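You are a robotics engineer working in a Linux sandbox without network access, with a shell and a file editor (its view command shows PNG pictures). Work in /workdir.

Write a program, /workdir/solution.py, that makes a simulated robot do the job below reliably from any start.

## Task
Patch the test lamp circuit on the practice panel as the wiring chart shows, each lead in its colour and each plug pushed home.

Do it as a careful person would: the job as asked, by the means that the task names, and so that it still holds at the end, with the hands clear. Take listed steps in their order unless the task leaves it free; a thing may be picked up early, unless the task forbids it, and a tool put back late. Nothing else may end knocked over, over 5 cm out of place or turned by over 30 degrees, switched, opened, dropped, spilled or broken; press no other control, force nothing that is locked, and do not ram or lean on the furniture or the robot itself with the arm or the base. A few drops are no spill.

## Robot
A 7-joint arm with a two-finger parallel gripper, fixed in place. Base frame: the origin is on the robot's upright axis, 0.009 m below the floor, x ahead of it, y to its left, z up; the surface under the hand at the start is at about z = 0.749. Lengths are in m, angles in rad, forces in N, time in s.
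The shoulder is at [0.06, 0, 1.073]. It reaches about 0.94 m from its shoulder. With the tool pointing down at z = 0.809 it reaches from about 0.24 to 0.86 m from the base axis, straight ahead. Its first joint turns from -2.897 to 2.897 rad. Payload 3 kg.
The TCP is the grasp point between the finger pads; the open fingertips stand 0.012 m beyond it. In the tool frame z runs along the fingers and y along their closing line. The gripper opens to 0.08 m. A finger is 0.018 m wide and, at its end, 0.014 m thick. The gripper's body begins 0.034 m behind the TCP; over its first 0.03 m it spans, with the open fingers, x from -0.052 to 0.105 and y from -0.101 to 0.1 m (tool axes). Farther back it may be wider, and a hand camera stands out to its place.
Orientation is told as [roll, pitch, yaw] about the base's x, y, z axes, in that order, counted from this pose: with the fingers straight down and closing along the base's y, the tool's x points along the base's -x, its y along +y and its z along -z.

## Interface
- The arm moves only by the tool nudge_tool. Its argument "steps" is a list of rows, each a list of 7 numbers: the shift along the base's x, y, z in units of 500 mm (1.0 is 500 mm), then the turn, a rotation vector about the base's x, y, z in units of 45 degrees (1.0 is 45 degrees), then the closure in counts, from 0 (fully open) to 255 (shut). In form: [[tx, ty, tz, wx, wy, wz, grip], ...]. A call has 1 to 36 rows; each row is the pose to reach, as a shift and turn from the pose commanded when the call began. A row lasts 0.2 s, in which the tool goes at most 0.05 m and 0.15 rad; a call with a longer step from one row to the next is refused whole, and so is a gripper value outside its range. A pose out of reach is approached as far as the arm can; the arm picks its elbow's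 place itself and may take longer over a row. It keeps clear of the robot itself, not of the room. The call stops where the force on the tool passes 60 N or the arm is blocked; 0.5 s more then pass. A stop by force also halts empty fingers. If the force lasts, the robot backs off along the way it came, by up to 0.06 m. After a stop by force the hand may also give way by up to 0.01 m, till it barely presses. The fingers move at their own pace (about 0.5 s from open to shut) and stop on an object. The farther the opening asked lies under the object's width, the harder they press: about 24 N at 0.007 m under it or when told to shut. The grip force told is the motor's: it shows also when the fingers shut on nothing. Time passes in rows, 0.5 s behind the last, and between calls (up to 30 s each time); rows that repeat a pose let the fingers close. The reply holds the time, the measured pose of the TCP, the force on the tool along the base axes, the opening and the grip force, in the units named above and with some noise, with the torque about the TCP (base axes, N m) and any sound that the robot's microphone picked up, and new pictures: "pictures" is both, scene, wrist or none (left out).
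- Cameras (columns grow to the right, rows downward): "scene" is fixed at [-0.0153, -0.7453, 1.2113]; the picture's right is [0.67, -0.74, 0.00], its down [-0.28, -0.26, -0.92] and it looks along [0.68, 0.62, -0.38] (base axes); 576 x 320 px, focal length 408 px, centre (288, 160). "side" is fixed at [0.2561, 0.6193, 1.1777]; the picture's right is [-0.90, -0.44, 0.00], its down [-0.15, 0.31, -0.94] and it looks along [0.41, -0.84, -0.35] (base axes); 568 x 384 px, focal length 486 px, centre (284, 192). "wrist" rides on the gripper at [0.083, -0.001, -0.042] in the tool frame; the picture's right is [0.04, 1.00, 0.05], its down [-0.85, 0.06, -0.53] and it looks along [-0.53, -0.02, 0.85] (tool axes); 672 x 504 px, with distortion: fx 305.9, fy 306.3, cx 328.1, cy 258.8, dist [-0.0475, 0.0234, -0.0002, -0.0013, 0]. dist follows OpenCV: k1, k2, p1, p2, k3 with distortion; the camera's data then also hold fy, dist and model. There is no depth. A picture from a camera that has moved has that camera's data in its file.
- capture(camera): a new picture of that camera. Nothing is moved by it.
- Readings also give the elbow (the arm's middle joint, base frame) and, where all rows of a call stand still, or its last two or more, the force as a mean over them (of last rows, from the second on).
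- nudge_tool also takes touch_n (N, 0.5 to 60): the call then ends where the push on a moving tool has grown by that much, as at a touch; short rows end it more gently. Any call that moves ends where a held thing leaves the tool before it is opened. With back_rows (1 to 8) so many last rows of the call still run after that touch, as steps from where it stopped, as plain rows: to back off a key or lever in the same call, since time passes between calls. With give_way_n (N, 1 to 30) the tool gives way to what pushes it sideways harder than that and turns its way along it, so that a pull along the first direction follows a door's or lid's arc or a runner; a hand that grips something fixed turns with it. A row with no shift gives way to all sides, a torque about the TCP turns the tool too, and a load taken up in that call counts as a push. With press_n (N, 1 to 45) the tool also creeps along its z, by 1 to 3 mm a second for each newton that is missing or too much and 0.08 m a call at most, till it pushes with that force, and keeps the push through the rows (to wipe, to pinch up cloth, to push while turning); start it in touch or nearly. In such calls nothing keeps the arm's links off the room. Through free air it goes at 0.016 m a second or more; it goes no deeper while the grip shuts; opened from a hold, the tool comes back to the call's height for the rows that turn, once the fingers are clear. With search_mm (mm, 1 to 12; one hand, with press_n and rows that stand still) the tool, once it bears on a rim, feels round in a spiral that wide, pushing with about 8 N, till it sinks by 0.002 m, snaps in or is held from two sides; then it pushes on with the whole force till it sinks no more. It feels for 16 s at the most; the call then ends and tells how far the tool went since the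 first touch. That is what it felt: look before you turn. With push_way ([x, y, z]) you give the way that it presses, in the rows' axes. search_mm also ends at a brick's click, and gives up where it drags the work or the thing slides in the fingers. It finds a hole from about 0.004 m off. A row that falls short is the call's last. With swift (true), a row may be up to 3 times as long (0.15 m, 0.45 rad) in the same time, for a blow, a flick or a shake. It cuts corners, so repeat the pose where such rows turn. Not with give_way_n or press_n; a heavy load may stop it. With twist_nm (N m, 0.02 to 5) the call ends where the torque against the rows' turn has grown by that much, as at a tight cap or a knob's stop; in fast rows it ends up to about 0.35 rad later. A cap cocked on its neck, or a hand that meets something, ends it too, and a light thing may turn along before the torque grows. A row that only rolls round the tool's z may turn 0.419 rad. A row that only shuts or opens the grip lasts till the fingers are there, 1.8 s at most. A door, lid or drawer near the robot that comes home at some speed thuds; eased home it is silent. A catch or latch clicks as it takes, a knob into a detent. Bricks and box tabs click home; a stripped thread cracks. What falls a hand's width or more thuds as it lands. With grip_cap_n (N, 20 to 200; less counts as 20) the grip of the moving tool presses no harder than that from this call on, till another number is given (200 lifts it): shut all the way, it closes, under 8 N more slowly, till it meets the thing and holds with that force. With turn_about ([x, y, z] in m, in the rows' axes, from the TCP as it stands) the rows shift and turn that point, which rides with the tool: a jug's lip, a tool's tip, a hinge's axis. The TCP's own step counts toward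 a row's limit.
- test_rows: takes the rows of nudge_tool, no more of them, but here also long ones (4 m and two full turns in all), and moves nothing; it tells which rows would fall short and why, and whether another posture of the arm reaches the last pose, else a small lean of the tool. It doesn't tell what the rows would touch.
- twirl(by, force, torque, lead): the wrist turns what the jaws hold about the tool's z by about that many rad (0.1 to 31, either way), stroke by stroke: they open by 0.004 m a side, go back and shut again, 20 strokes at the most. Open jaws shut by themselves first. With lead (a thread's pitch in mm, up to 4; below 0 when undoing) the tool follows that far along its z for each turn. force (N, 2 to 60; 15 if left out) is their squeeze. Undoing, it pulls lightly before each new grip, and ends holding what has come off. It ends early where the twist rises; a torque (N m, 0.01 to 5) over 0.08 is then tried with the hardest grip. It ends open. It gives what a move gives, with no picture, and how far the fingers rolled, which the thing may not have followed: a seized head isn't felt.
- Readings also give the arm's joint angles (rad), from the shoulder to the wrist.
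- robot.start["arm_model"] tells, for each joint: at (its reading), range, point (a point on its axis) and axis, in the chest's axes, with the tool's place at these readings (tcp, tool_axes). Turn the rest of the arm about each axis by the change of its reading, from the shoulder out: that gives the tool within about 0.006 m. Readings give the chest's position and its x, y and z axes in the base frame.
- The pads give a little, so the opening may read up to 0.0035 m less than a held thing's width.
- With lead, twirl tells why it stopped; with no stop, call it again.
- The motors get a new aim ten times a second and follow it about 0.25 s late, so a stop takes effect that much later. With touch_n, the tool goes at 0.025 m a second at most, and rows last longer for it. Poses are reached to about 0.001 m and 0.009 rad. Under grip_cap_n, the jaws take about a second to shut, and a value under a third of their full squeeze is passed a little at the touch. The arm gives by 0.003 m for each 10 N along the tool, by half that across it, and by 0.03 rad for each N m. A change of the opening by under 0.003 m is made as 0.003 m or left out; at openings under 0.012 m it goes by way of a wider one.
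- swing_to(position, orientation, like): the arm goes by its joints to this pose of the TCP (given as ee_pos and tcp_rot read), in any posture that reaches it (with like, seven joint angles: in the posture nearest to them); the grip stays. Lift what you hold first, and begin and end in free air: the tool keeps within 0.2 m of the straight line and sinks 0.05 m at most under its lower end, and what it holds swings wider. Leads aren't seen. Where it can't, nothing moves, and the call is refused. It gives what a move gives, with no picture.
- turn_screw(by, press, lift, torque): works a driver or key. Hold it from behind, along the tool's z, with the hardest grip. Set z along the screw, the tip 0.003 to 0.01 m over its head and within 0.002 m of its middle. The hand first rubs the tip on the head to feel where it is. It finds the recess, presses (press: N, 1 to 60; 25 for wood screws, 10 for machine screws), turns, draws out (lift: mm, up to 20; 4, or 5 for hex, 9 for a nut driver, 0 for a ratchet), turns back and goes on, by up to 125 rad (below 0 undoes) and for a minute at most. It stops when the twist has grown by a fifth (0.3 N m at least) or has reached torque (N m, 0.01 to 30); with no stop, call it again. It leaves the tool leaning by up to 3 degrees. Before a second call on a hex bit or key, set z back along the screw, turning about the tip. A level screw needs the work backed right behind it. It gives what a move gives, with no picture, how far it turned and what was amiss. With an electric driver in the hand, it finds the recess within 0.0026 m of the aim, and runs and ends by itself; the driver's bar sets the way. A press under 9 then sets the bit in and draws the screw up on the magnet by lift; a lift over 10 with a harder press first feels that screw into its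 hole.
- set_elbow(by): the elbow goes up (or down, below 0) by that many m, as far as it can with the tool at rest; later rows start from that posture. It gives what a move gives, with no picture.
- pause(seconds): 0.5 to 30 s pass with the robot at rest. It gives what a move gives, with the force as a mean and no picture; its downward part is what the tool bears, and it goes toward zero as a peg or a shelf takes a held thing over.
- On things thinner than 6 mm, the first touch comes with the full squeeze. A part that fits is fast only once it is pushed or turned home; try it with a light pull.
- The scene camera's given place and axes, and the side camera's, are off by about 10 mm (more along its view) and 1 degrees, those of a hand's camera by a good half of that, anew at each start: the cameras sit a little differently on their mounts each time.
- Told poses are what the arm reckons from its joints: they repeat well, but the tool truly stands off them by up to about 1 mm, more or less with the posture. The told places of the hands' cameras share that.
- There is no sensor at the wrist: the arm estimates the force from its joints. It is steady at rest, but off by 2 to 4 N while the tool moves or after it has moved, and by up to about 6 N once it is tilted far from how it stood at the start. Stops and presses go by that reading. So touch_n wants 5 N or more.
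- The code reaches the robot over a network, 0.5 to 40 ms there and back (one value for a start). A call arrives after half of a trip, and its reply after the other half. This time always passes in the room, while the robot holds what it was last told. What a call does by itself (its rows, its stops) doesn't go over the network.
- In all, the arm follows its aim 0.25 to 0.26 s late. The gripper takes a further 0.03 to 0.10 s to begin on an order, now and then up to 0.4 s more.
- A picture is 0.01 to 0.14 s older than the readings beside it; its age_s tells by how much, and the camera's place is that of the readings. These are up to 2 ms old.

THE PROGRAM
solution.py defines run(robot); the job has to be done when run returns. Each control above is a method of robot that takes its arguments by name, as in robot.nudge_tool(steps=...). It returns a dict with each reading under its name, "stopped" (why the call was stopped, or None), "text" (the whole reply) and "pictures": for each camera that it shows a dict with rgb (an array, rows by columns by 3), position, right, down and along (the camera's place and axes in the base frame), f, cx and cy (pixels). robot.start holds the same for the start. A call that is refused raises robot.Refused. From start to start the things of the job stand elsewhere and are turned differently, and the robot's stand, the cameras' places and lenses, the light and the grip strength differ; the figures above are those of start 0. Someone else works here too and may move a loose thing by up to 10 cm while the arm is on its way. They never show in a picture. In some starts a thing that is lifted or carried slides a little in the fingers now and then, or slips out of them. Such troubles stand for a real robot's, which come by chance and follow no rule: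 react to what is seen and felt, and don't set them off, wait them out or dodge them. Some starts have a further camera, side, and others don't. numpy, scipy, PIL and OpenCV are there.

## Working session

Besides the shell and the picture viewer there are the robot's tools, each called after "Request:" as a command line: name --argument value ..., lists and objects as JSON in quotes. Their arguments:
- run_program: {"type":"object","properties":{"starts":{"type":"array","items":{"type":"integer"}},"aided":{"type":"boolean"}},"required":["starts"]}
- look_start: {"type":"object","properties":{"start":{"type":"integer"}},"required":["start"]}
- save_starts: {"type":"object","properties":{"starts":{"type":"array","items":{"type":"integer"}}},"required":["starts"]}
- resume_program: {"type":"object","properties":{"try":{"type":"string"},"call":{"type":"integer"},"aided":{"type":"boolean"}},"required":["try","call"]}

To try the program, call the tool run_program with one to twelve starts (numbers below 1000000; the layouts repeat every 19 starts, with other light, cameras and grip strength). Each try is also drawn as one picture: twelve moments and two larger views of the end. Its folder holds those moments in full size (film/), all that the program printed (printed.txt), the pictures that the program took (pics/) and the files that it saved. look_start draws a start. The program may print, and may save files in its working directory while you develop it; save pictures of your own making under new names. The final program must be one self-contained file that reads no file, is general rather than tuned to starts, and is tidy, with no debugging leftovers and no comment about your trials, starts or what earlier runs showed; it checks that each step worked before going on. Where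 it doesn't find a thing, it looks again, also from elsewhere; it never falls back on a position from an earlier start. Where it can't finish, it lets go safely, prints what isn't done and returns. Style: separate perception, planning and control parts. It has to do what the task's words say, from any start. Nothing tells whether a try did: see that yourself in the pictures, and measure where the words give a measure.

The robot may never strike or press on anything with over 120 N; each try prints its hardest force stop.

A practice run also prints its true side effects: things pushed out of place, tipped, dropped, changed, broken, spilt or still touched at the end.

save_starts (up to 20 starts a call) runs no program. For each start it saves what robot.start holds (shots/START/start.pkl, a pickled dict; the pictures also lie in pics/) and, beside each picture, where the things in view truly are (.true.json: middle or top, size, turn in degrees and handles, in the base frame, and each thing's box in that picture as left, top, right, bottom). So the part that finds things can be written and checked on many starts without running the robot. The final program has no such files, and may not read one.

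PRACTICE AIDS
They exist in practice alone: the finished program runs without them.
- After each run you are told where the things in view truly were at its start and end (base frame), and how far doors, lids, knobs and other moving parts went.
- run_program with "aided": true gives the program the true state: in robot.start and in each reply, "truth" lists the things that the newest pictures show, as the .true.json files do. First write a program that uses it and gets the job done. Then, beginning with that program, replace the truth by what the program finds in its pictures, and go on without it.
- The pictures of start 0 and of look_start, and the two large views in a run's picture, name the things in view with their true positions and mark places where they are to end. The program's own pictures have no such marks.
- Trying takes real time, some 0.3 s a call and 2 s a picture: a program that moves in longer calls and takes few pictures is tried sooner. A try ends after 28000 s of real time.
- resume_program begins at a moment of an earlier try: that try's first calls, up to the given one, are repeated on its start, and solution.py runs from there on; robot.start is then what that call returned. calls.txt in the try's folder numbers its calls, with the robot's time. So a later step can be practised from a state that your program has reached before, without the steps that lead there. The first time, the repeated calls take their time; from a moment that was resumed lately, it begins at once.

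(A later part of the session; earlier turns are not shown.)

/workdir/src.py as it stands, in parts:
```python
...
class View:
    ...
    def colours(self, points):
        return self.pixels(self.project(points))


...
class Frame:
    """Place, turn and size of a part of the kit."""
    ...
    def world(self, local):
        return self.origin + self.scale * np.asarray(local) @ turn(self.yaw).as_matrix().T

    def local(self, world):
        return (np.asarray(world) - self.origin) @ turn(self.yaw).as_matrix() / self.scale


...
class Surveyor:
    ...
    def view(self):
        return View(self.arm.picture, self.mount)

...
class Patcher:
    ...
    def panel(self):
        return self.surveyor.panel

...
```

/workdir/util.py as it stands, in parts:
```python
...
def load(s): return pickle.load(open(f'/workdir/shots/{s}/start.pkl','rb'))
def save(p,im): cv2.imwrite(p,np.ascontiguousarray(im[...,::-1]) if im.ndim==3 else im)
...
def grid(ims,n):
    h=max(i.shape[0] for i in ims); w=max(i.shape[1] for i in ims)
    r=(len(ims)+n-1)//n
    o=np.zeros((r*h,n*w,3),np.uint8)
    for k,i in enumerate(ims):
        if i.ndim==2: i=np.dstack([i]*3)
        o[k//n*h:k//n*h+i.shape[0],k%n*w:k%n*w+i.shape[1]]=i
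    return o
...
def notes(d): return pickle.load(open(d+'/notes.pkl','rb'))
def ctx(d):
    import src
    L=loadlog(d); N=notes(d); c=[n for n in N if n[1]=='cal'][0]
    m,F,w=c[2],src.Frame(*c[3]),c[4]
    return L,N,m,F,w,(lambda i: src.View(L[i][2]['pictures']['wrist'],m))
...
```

```bash
cd /workdir && cat harness.py build.sh util.py marg.py summ.py note.py; ls; ls runs | tail -30
```

```text
_run = run
def run(robot):
    import pickle, inspect, dataclasses
    log, notes = [], []
    def pack(name, kw, r):
        r = dict(r); r['pictures'] = {k: {**v, 'rgb': cv2.imencode('.jpg', v['rgb'], [1, 97, cv2.IMWRITE_JPEG_SAMPLING_FACTOR, cv2.IMWRITE_JPEG_SAMPLING_FACTOR_444])[1]} for k, v in r.get('pictures', {}).items()}
        where = [f.function for f in inspect.stack(0)[2:9] if f.function not in ('send', 'move', 'run', '<module>', 'travel')]
        log.append((name, kw, r, where))
    class Proxy:
        start = {k: v for k, v in robot.start.items() if k != 'truth'}; Refused = robot.Refused
        def __getattr__(self, name):
            def call(**kw):
                r = getattr(robot, name)(**kw); pack(name, kw, r)
                return {k: v for k, v in r.items() if k != 'truth'}
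            return call
    import builtins
    globals()['print'] = lambda *a, **k: builtins.print(f'[{len(log)-1}]', *a, **k)
    globals()['DEBUG'] = lambda *a: notes.append((len(log) - 1,) + tuple(dataclasses.astuple(x) if dataclasses.is_dataclass(x) else x for x in a))
    np.set_printoptions(precision=4, suppress=True, linewidth=200)
    pack('start', {}, robot.start)
    try:
        _run(Proxy())
    finally:
        pickle.dump(log, open('log.pkl', 'wb')); pickle.dump(notes, open('notes.pkl', 'wb'))
cd /workdir; cat parts/p[0-9]*.py > src.py; cat src.py $1 harness.py > solution.py; python3 -c "import solution"
import pickle, numpy as np, cv2
def load(s): return pickle.load(open(f'/workdir/shots/{s}/start.pkl','rb'))
def save(p,im): cv2.imwrite(p,np.ascontiguousarray(im[...,::-1]) if im.ndim==3 else im)
def up(im,k): return cv2.resize(im,None,fx=k,fy=k,interpolation=cv2.INTER_CUBIC)
def grid(ims,n):
    h=max(i.shape[0] for i in ims); w=max(i.shape[1] for i in ims)
    r=(len(ims)+n-1)//n
    o=np.zeros((r*h,n*w,3),np.uint8)
    for k,i in enumerate(ims):
        if i.ndim==2: i=np.dstack([i]*3)
        o[k//n*h:k//n*h+i.shape[0],k%n*w:k%n*w+i.shape[1]]=i
    return o
def loadlog(d):
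    L=pickle.load(open(d+'/log.pkl','rb'))
    class Lazy(dict):
        def __getitem__(s,k):
            v=dict.__getitem__(s,k)
            return cv2.imdecode(v,1) if k=='rgb' else v
    for n,kw,r,w in L: r['pictures']={k:Lazy(v) for k,v in r['pictures'].items()}
    return L
def notes(d): return pickle.load(open(d+'/notes.pkl','rb'))
def ctx(d):
    import src
    L=loadlog(d); N=notes(d); c=[n for n in N if n[1]=='cal'][0]
    m,F,w=c[2],src.Frame(*c[3]),c[4]
    return L,N,m,F,w,(lambda i: src.View(L[i][2]['pictures']['wrist'],m))
def crop(v,p,barrels=(),text='',h=60,wd=50,k=2,gam=.7):
    c=v.project(p).astype(int); c=np.clip(c,-50,[720,550]); P=300
    im=up(np.pad(v.rgb,((P,P),(P,P),(0,0)))[c[1]+P-h:c[1]+P+h,c[0]+P-wd:c[0]+P+wd],k)
    im=(255*(im/255)**gam).astype(np.uint8)
    for b,col in zip(barrels,((0,255,0),(255,0,255),(0,255,255))):
        if b is not None:
            for u in b.outline(v)[0]: cv2.circle(im,tuple(((u-c+[wd,h]+.5)*k-.5).round().astype(int).tolist()),1,col,-1)
    cv2.putText(im,text,(2,12),0,.4,(0,0,0),3);cv2.putText(im,text,(2,12),0,.4,(255,255,255)); return im
from util import *
from src import *
import sys,collections
np.set_printoptions(precision=1,suppress=True,linewidth=220)
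D=collections.defaultdict(list); ims=[]
for d in sys.argv[1:]:
    L,N,m,F,w,V=ctx('runs/'+d); B=turn(F.yaw).inv(); k=-1
    for n in N:
        if n[1]=='locate' and n[2]:
            k+=1; b=Barrel(*n[2]); D['lift',k].append((F.local(b.foot)[2]+.023)*1e3); D['lean',k].append(np.degrees(np.arccos(b.axis[2])))
        if n[1]=='held' and n[3]: D['held',k].append(np.linalg.norm(Barrel(*n[3]).tip-Barrel(*n[2]).tip)*1e3); D['Fcarry',k].append(np.linalg.norm(L[n[0]][2]['contact_force']))
        if n[1]=='at grip': D['gripF',k].append(n[3][2]); D['griperr',k].append(np.linalg.norm(n[2]))
        if n[1]=='hole' and n[2] is not None: D['hole',k].append(np.linalg.norm(n[2]))
        if n[1]=='enter': D['enter',k].append(n[2][2]-16*F.scale)
    ims.append(cv2.resize(V(max(i for i in range(len(L)) if L[i][2]['pictures'])).rgb[60:],None,fx=.7,fy=.7,interpolation=cv2.INTER_AREA))
for key in sorted({k[0] for k in D}): print(key.ljust(8),np.array([max(D[key,k]) for k in range(13) if D[key,k]]))
save('v/a.png',grid(ims,4))
import pickle,sys
for d in sys.argv[1:]:
  N=pickle.load(open(f'runs/{d}/notes.pkl','rb')); print(d,end=' ')
  for n in N:
    if n[1]=='PLUG': print(f'|{n[3]}:',end='')
    if n[1]=='felt': print('F',end=' ')
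    if n[1]=='push': print(f'{n[3][2]:.0f}@{n[4][2]:.1f}'+'S'*n[5]+'!'*(not n[6]),end=' ')
    if n[1]=='top': print(f'T{n[2]:.1f}',end=' ')
    if n[1]=='gap': print(f'g{n[3] and round(n[3],1)}',end=' ')
    if n[1] in('hole','locate') and n[2] is None: print('NO'+n[1],end=' ')
    if n[1]=='held' and n[3] is None: print('NOheld',end=' ')
  print()
import pickle,sys,numpy as np
np.set_printoptions(precision=1,suppress=True,linewidth=200)
N=pickle.load(open(sys.argv[1]+'/notes.pkl','rb'))
a,b=int(sys.argv[2]),int(sys.argv[3]); tags=sys.argv[4:]
def f(x):
    if isinstance(x,tuple) and len(x)==3 and np.shape(x[1])==(3,): return f'B{x[0]*1e3}{np.degrees(x[1][:2])}'
    if isinstance(x,float): return f'{x:.2f}'
    return str(x)
for n in N:
    if a<=n[0]<=b and (not tags or n[1] in tags): print(*map(f,n))
a1.py
a2.py
a3.py
base.py
bench.py
build.sh
cam0.py
exp1.py
exp2.py
harness.py
marg.py
note.py
parts
pics
runs
shots
show.py
solution.py
src.py
start0
summ.py
t1.py
t10.py
t11.py
t12.py
t13.py
t14.py
t2.py
t3.py
t4.py
t5.py
t6.py
t7.py
t8.py
t9.py
tr.py
util.py
v
005_start10
005_start11
005_start12
005_start13
005_start14
005_start15
005_start16
005_start17
005_start18
005_start9
006_start15
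007_start15
008_start12
008_start13
008_start15
008_start17
008_start18
008_start9
009_start100
009_start101
009_start102
009_start103
009_start104
009_start105
009_start106
009_start107
009_start108
009_start109
009_start110
009_start111
```

```bash
cd /workdir && python3 marg.py 009_start{100..111}; python3 summ.py 009_start101 009_start108 009_start109 009_start106; ls runs/009_start106 runs/009_start106/film; cat tr.py
```

```text
Fcarry   [ 2.7  2.6  3.4  2.4  2.7  3.1  2.8  4.2  2.8  3.2  2.6 13.6  5.2]
enter    [-1.5 -4.2 -1.3 -1.3 -4.6 -4.2 -4.5 -3.9 -4.1 -4.7 -6.3 -4.2 -4.4]
gripF    [3.2 3.3 2.3 4.2 2.4 2.2 2.2 3.9 3.4 3.2 3.1 2.7 3.4]
griperr  [0.9 1.  1.1 1.3 1.  1.5 0.8 1.3 1.2 1.1 1.1 1.  1. ]
held     [1.  0.8 1.  1.3 1.5 1.  0.6 1.5 0.8 1.1 0.9 1.7 1. ]
hole     [0.4 0.6 0.9 0.5 0.7 0.9 0.7 0.5 0.5 0.6 0.7 1.  1.1]
lean     [ 0.9  3.2  0.5  9.5  0.7  9.3  0.8  8.6  0.7  9.9  0.8  0.9 10.2]
lift     [ 0.3  0.7  0.3  0.8  0.1  0.7 -0.   0.7  0.1  1.1  0.1  0.3  1.8]
009_start101 |9:12@4.0 18@-0.1S g-0.6 |10:9@2.4 23@0.2S g-0.1 |5:9@1.4S g1.1 |11:11@4.0 20@-0.2S g-1.1 |0:10@2.2 25@-0.1S g-0.6 |6:10@2.4 22@-0.1S g-0.6 |7:10@2.2 22@-0.1S g-0.4 |8:10@3.1 23@-0.1S g-0.9 |3:9@1.7 27@0.0S g-0.8 |4:12@4.5 21@0.6S g-0.0 |2:9@1.6S g0.9 |1:9@1.6S g1.0 g-0.2 g-0.6 g-0.5 g1.1 g-0.3 g-0.8 g-0.4 g1.1 g-0.7 g-0.6 g-0.7 g0.7 
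009_start108 |9:7@0.6S g0.2 |10:6@1.1S g0.3 |5:6@-0.2S g-0.7 |11:F 12@3.6 28@3.4 31@-0.1S g-1.2 |0:13@3.5 20@0.0S g0.1 |6:6@1.4 24@-0.5S g-0.9 |7:7@0.2S g0.0 |8:5@0.0S g-1.0 |3:6@-0.4S g-0.1 |4:6@0.3S g-1.2 |2:8@1.8 26@-0.5S g-1.1 |1:8@0.7S g-0.1 g-0.0 g-0.4 g-0.3 g-0.0 g-1.2 g-0.7 g-0.2 g-1.5 g-0.7 g1.0 g-0.7 g-0.6 
009_start109 |9:F 17@4.9 25@4.3 26@-1.2S g-0.5 |10:10@5.6 23@3.8 29@-1.1S g-0.8 |5:13@4.6 21@-0.1S g-0.3 |11:10@2.4 22@0.2S g-1.3 |0:14@3.3 23@-1.0S g-0.3 |6:14@4.2 17@-0.5S g-1.2 |7:13@3.9 21@-0.3S g-0.5 |8:15@4.1 19@-0.5S g-0.5 |3:18@4.7 19@-0.3S g-0.2 |4:14@4.8 22@0.7S g-0.4 |2:7@1.3S g1.1 |1:14@4.7 20@0.0S g-0.7 g-0.9 g-1.0 g-1.2 g-1.1 g-0.2 g-0.9 g-0.8 g0.5 g-0.5 g-0.7 g-0.7 g-0.2 
009_start106 |9:10@2.3 22@-0.2S g-0.5 |10:12@4.2 19@-0.7S g-0.2 |5:10@1.7 25@0.0S g-0.6 |11:11@3.7 19@-0.1S g-1.0 |0:11@2.8 21@-0.7S g-0.2 |6:12@3.7 21@-0.1S gNone 8@0.5 T0.5 |7:12@3.9 20@-0.3S g-0.0 |8:12@4.2 20@0.3S g-0.4 |3:10@2.0 25@-0.4S g-1.1 |4:10@3.2 24@0.0S g-0.7 |2:12@4.1 21@-0.2S g0.0 |1:11@2.6 24@-0.9S g-0.8 g-0.8 g-0.7 g0.0 g-1.1 g-2.0 g-1.7 g-1.6 g-0.3 g-2.9 g-1.4 g-1.7 g-2.6 
runs/009_start106:
calls.txt
film
film.png
log.pkl
notes.pkl
pics
printed.txt
solution.py

runs/009_start106/film:
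00_0s.png
01_23s.png
02_47s.png
03_72s.png
04_93s.png
05_119s.png
06_149s.png
07_190s.png
08_236s.png
09_295s.png
10_365s.png
11_449s.png
from util import *
import sys
d,name=sys.argv[1],sys.argv[2]
L=loadlog(d); last=None
a=int(sys.argv[3]) if len(sys.argv)>3 else 0
for i,(n,kw,r,w) in enumerate(L):
    if r.get('truth') and r['pictures'] and i>=a:
        t=[(x['centre'],x['yaw'],x['tilt']) for x in r['truth'] if x['name']==name+' patch plug']
        if t!=last and t: print(i,r['ee_pos'],r['gripper_width'],t)
        last=t
```

View /workdir/start0/pics/000_scene.png

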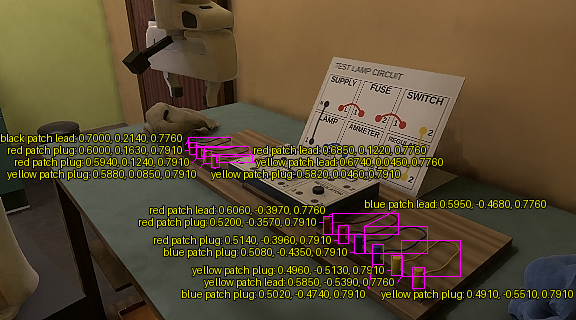

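View /workdir/v/a.png

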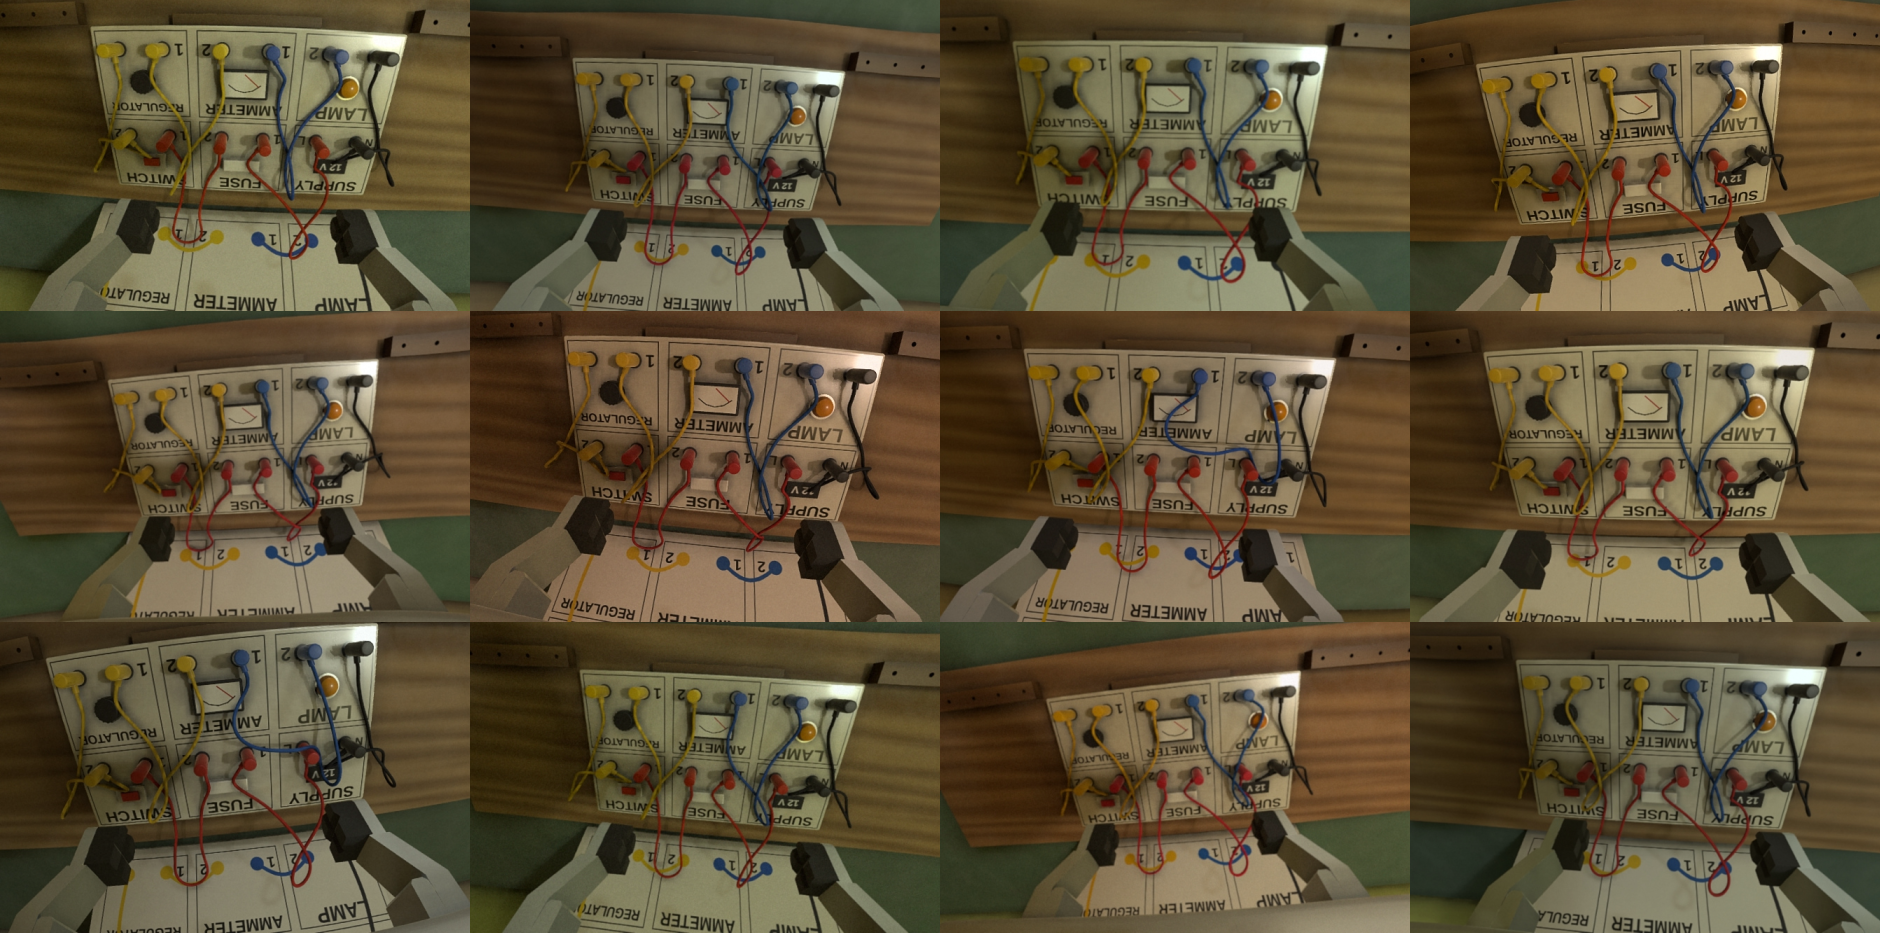

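View /workdir/runs/009_start106/film.png

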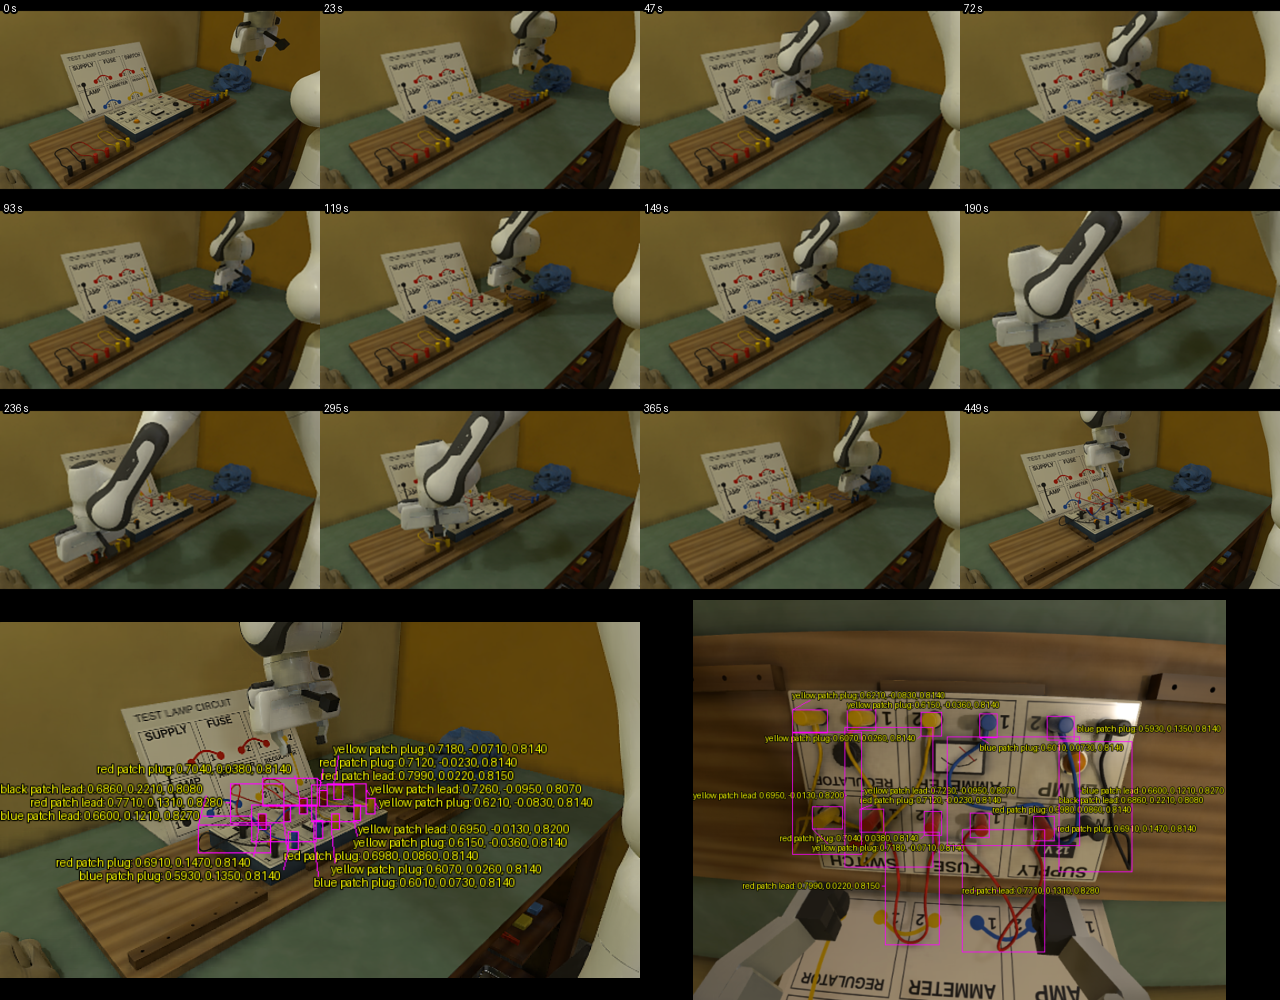

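```bash
cd /workdir && for s in {100..111}; do python3 - <<EOF
import pickle,numpy as np
np.set_printoptions(precision=1,suppress=True)
N=pickle.load(open('runs/009_start$s/notes.pkl','rb'))
for i,n in enumerate(N):
    if n[1]=='felt': print($s,n[0],'enter',N[i-1][2],N[i-1][3],'felt',n[2],n[3])
EOF
done
cat > a4.py <<'EOF'
from util import *
from src import *
import sys
ks=[int(k) for k in sys.argv[1].split(',')]; ims=[]
for d in sys.argv[2:]:
    L,N,m,F,w,V=ctx('runs/'+d); H=[n for n in N if n[1]=='held']
    for k in ks:
        im=cv2.resize(V(H[k][0]).rgb[100:],None,fx=.7,fy=.7,interpolation=cv2.INTER_AREA); im=(255*(im/255)**.7).astype(np.uint8)
        cv2.putText(im,f'{d} {k} {np.linalg.norm(L[H[k][0]][2]["contact_force"]):.1f}N',(2,12),0,.45,(255,255,255)); ims.append(im)
save('v/a.png',grid(ims,4))
EOF
python3 a4.py 6,8,11 009_start{100,106,108,109}
```

```text
100 21 enter [ 0.5  0.  13.4] [-4.8 -2.6 11.2] felt [-1.2 -0.2  5.3] [-2.9 -1.3  7.2]
100 67 enter [ 0.1  0.7 13.6] [-4.9 -2.5 12. ] felt [-1.1 -0.8  5.2] [-1.8 -1.6  6.3]
108 75 enter [ 0.7  0.1 13.9] [-2.9  1.8 11.2] felt [-1.1  0.7  4.5] [-0.1  0.4  4.8]
109 21 enter [ 0.1  0.1 13.5] [-4.8  2.6 12.3] felt [-1.8  1.1  5.7] [-1.5  1.7  7. ]
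```

View /workdir/v/a.png

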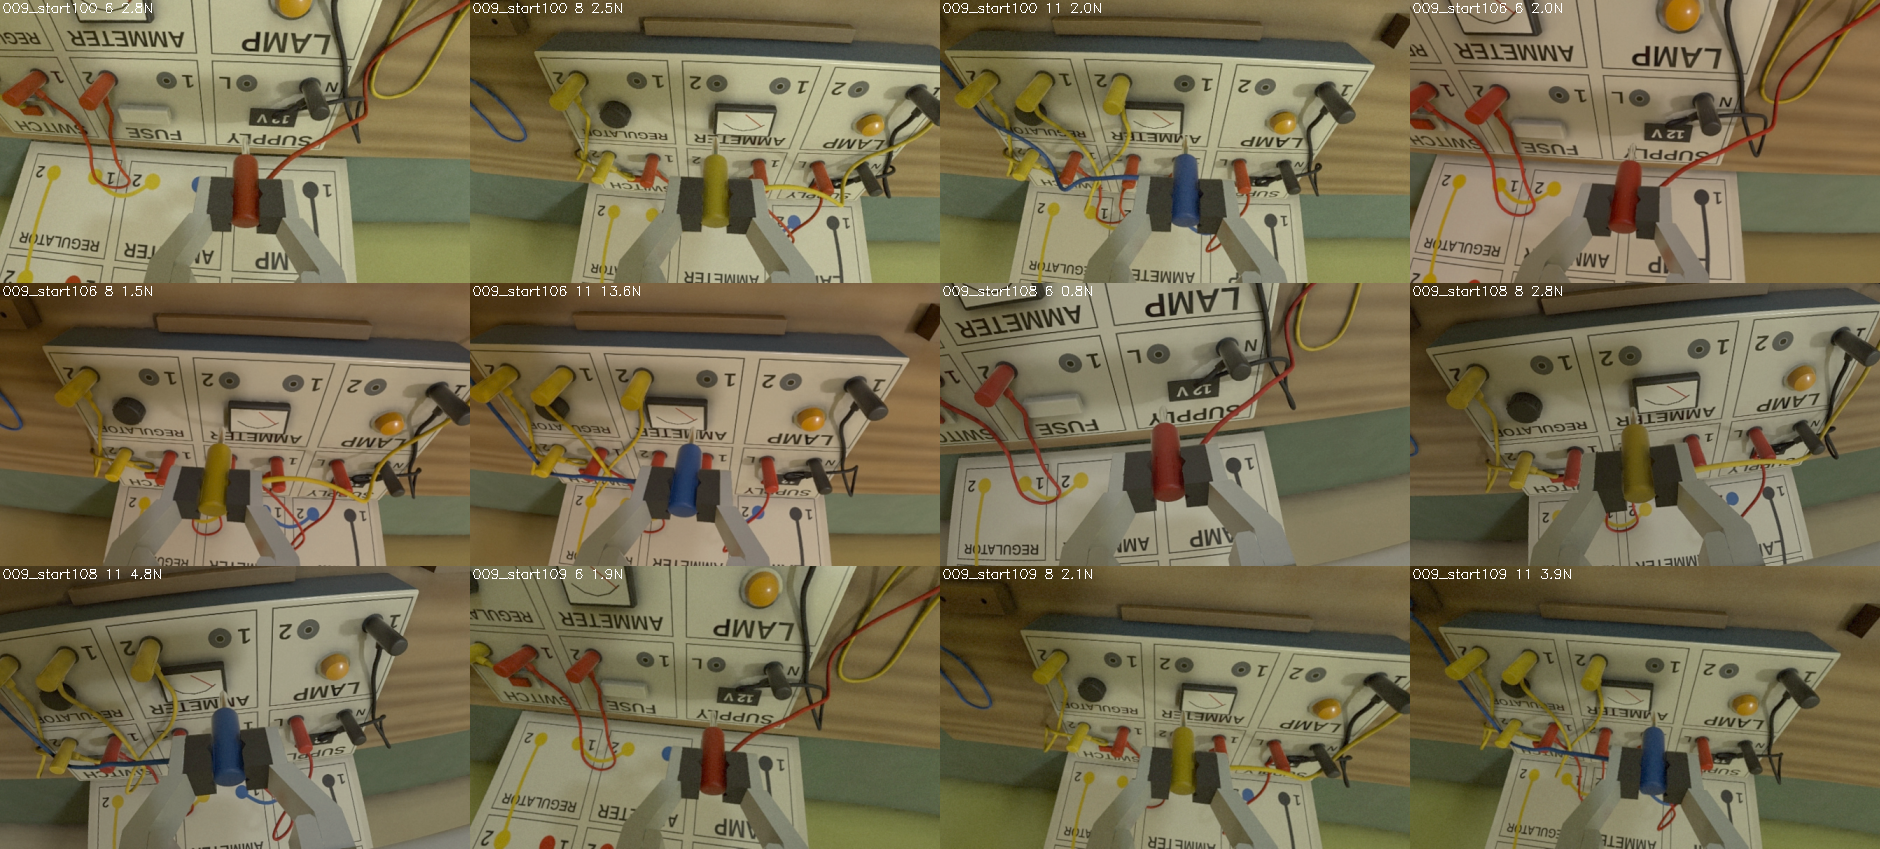

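```bash
cd /workdir && cat > t15.py <<'EOF'
from util import *
from src import *
import sys,time
np.set_printoptions(precision=2,suppress=True,linewidth=220)
print(cv2.__version__)
def print_marks(view, panel, low, high, pitch=0.0008):
    x, y = np.meshgrid(*(np.arange(a, b, pitch) for a, b in zip(low, high)))
    flat = np.nan_to_num(view.colours(panel.world(np.stack([x, y, 0 * x], -1))).mean(-1))
    grey = np.uint8((flat * 220 / np.percentile(flat, 98).clip(1)).clip(0, 255))
    points, looks = cv2.SIFT_create().detectAndCompute(grey, None)
    return np.array([p.pt for p in points]).reshape(-1, 2) * pitch + low, looks
def track(view,panel,marks):
    places,looks=print_marks(view,panel,(-.2,-.3),(.25,.3))
    if len(places)<10: return None
    pairs=cv2.BFMatcher(cv2.NORM_L2,crossCheck=True).match(marks[1],looks)
    a=marks[0][[p.queryIdx for p in pairs]]; b=places[[p.trainIdx for p in pairs]]
    M,inl=cv2.estimateAffinePartial2D(a,b,ransacReprojThreshold=.0012)
    return inl.sum(),len(a),M[:,2]*1e3,np.degrees(np.arctan2(M[1,0],M[0,0])).round(2),np.hypot(M[1,0],M[0,0]).round(4)
for d in sys.argv[1:]:
    L,N,m,F,w,V=ctx('runs/'+d)
    pics=[i for i in range(1,len(L)) if L[i][2]['pictures']]
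    c=[n for n in N if n[1]=='cal'][0][0]; first=[i for i in pics if i<=c][-5]
    marks=print_marks(V(first),F,(-.072,-.163),(.125,.163))
    H=[n[0] for n in N if n[1]=='held']
    t=time.time()
    print(d,len(marks[0]),'final',*track(V(pics[-1]),F,marks),round(time.time()-t,2))
    G=Frame(F.world([.07,-.07,0]),F.yaw+.2,F.scale)
    print('    moved',*track(V(pics[-1]),G,marks),G.local(F.origin)*1e3)
    for k in (0,3,5,12): print('   ',k,*track(V(H[k]),F,marks))
EOF
python3 t15.py 009_start{100,103,106,108,110}
```

```text
4.12.0
009_start100 790 final 198 346 [0.32 0.11] -0.04 1.0023 0.24
    moved 183 324 [-54.44  82.61] -11.5 1.0024 [-54.7   82.51   0.  ]
    0 206 359 [ 0.04 -0.13] 0.01 1.0008
    3 146 293 [ 0.11 -0.19] -0.06 1.0013
    5 154 270 [-0.83 -0.09] 0.0 0.9995
    12 82 250 [0.46 0.17] -0.08 1.0012
009_start103 751 final 165 342 [0.08 0.01] 0.02 1.0004 0.17
    moved 163 334 [-54.66  82.55] -11.43 1.0006 [-54.7   82.51   0.  ]
    0 218 362 [0.38 0.25] 0.02 1.0016
    3 168 310 [-0.01  0.3 ] -0.01 1.0012
    5 118 270 [ 0.24 -0.28] -0.02 0.9988
    12 95 252 [ 0.56 -0.02] -0.03 1.0015
009_start106 776 final 170 320 [-0.86  0.24] -0.24 0.9981 0.18
    moved 153 319 [-55.53  82.94] -11.7 0.998 [-54.7   82.51   0.  ]
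    0 186 313 [0.12 0.14] -0.03 1.0
    3 131 249 [ 0.34 -0.09] 0.0 0.9972
    5 99 251 [-0.74  0.28] -0.04 0.999
    12 81 234 [-1.31  0.05] -0.26 1.0003
009_start108 673 final 143 311 [-0.   -0.12] 0.01 0.9998 0.2
    moved 146 311 [-54.75  82.45] -11.46 0.9996 [-54.7   82.51   0.  ]
    0 185 350 [-0.16 -0.06] 0.03 0.9987
    3 148 264 [-0.52 -0.1 ] 0.06 1.0013
    5 96 225 [-0.23  0.09] 0.02 0.9971
    12 82 254 [-0.11  0.14] 0.01 0.9995
009_start110 641 final 120 287 [-0.51  0.07] 0.12 0.9981 0.21
    moved 117 298 [-55.19  82.7 ] -11.33 0.9979 [-54.7   82.51   0.  ]
    0 154 297 [0.19 0.45] 0.04 0.9999
    3 116 273 [0.11 0.26] 0.07 0.9998
    5 114 275 [0.14 0.53] -0.09 0.9974
    12 62 217 [-0.24  0.43] 0.02 0.9975
```

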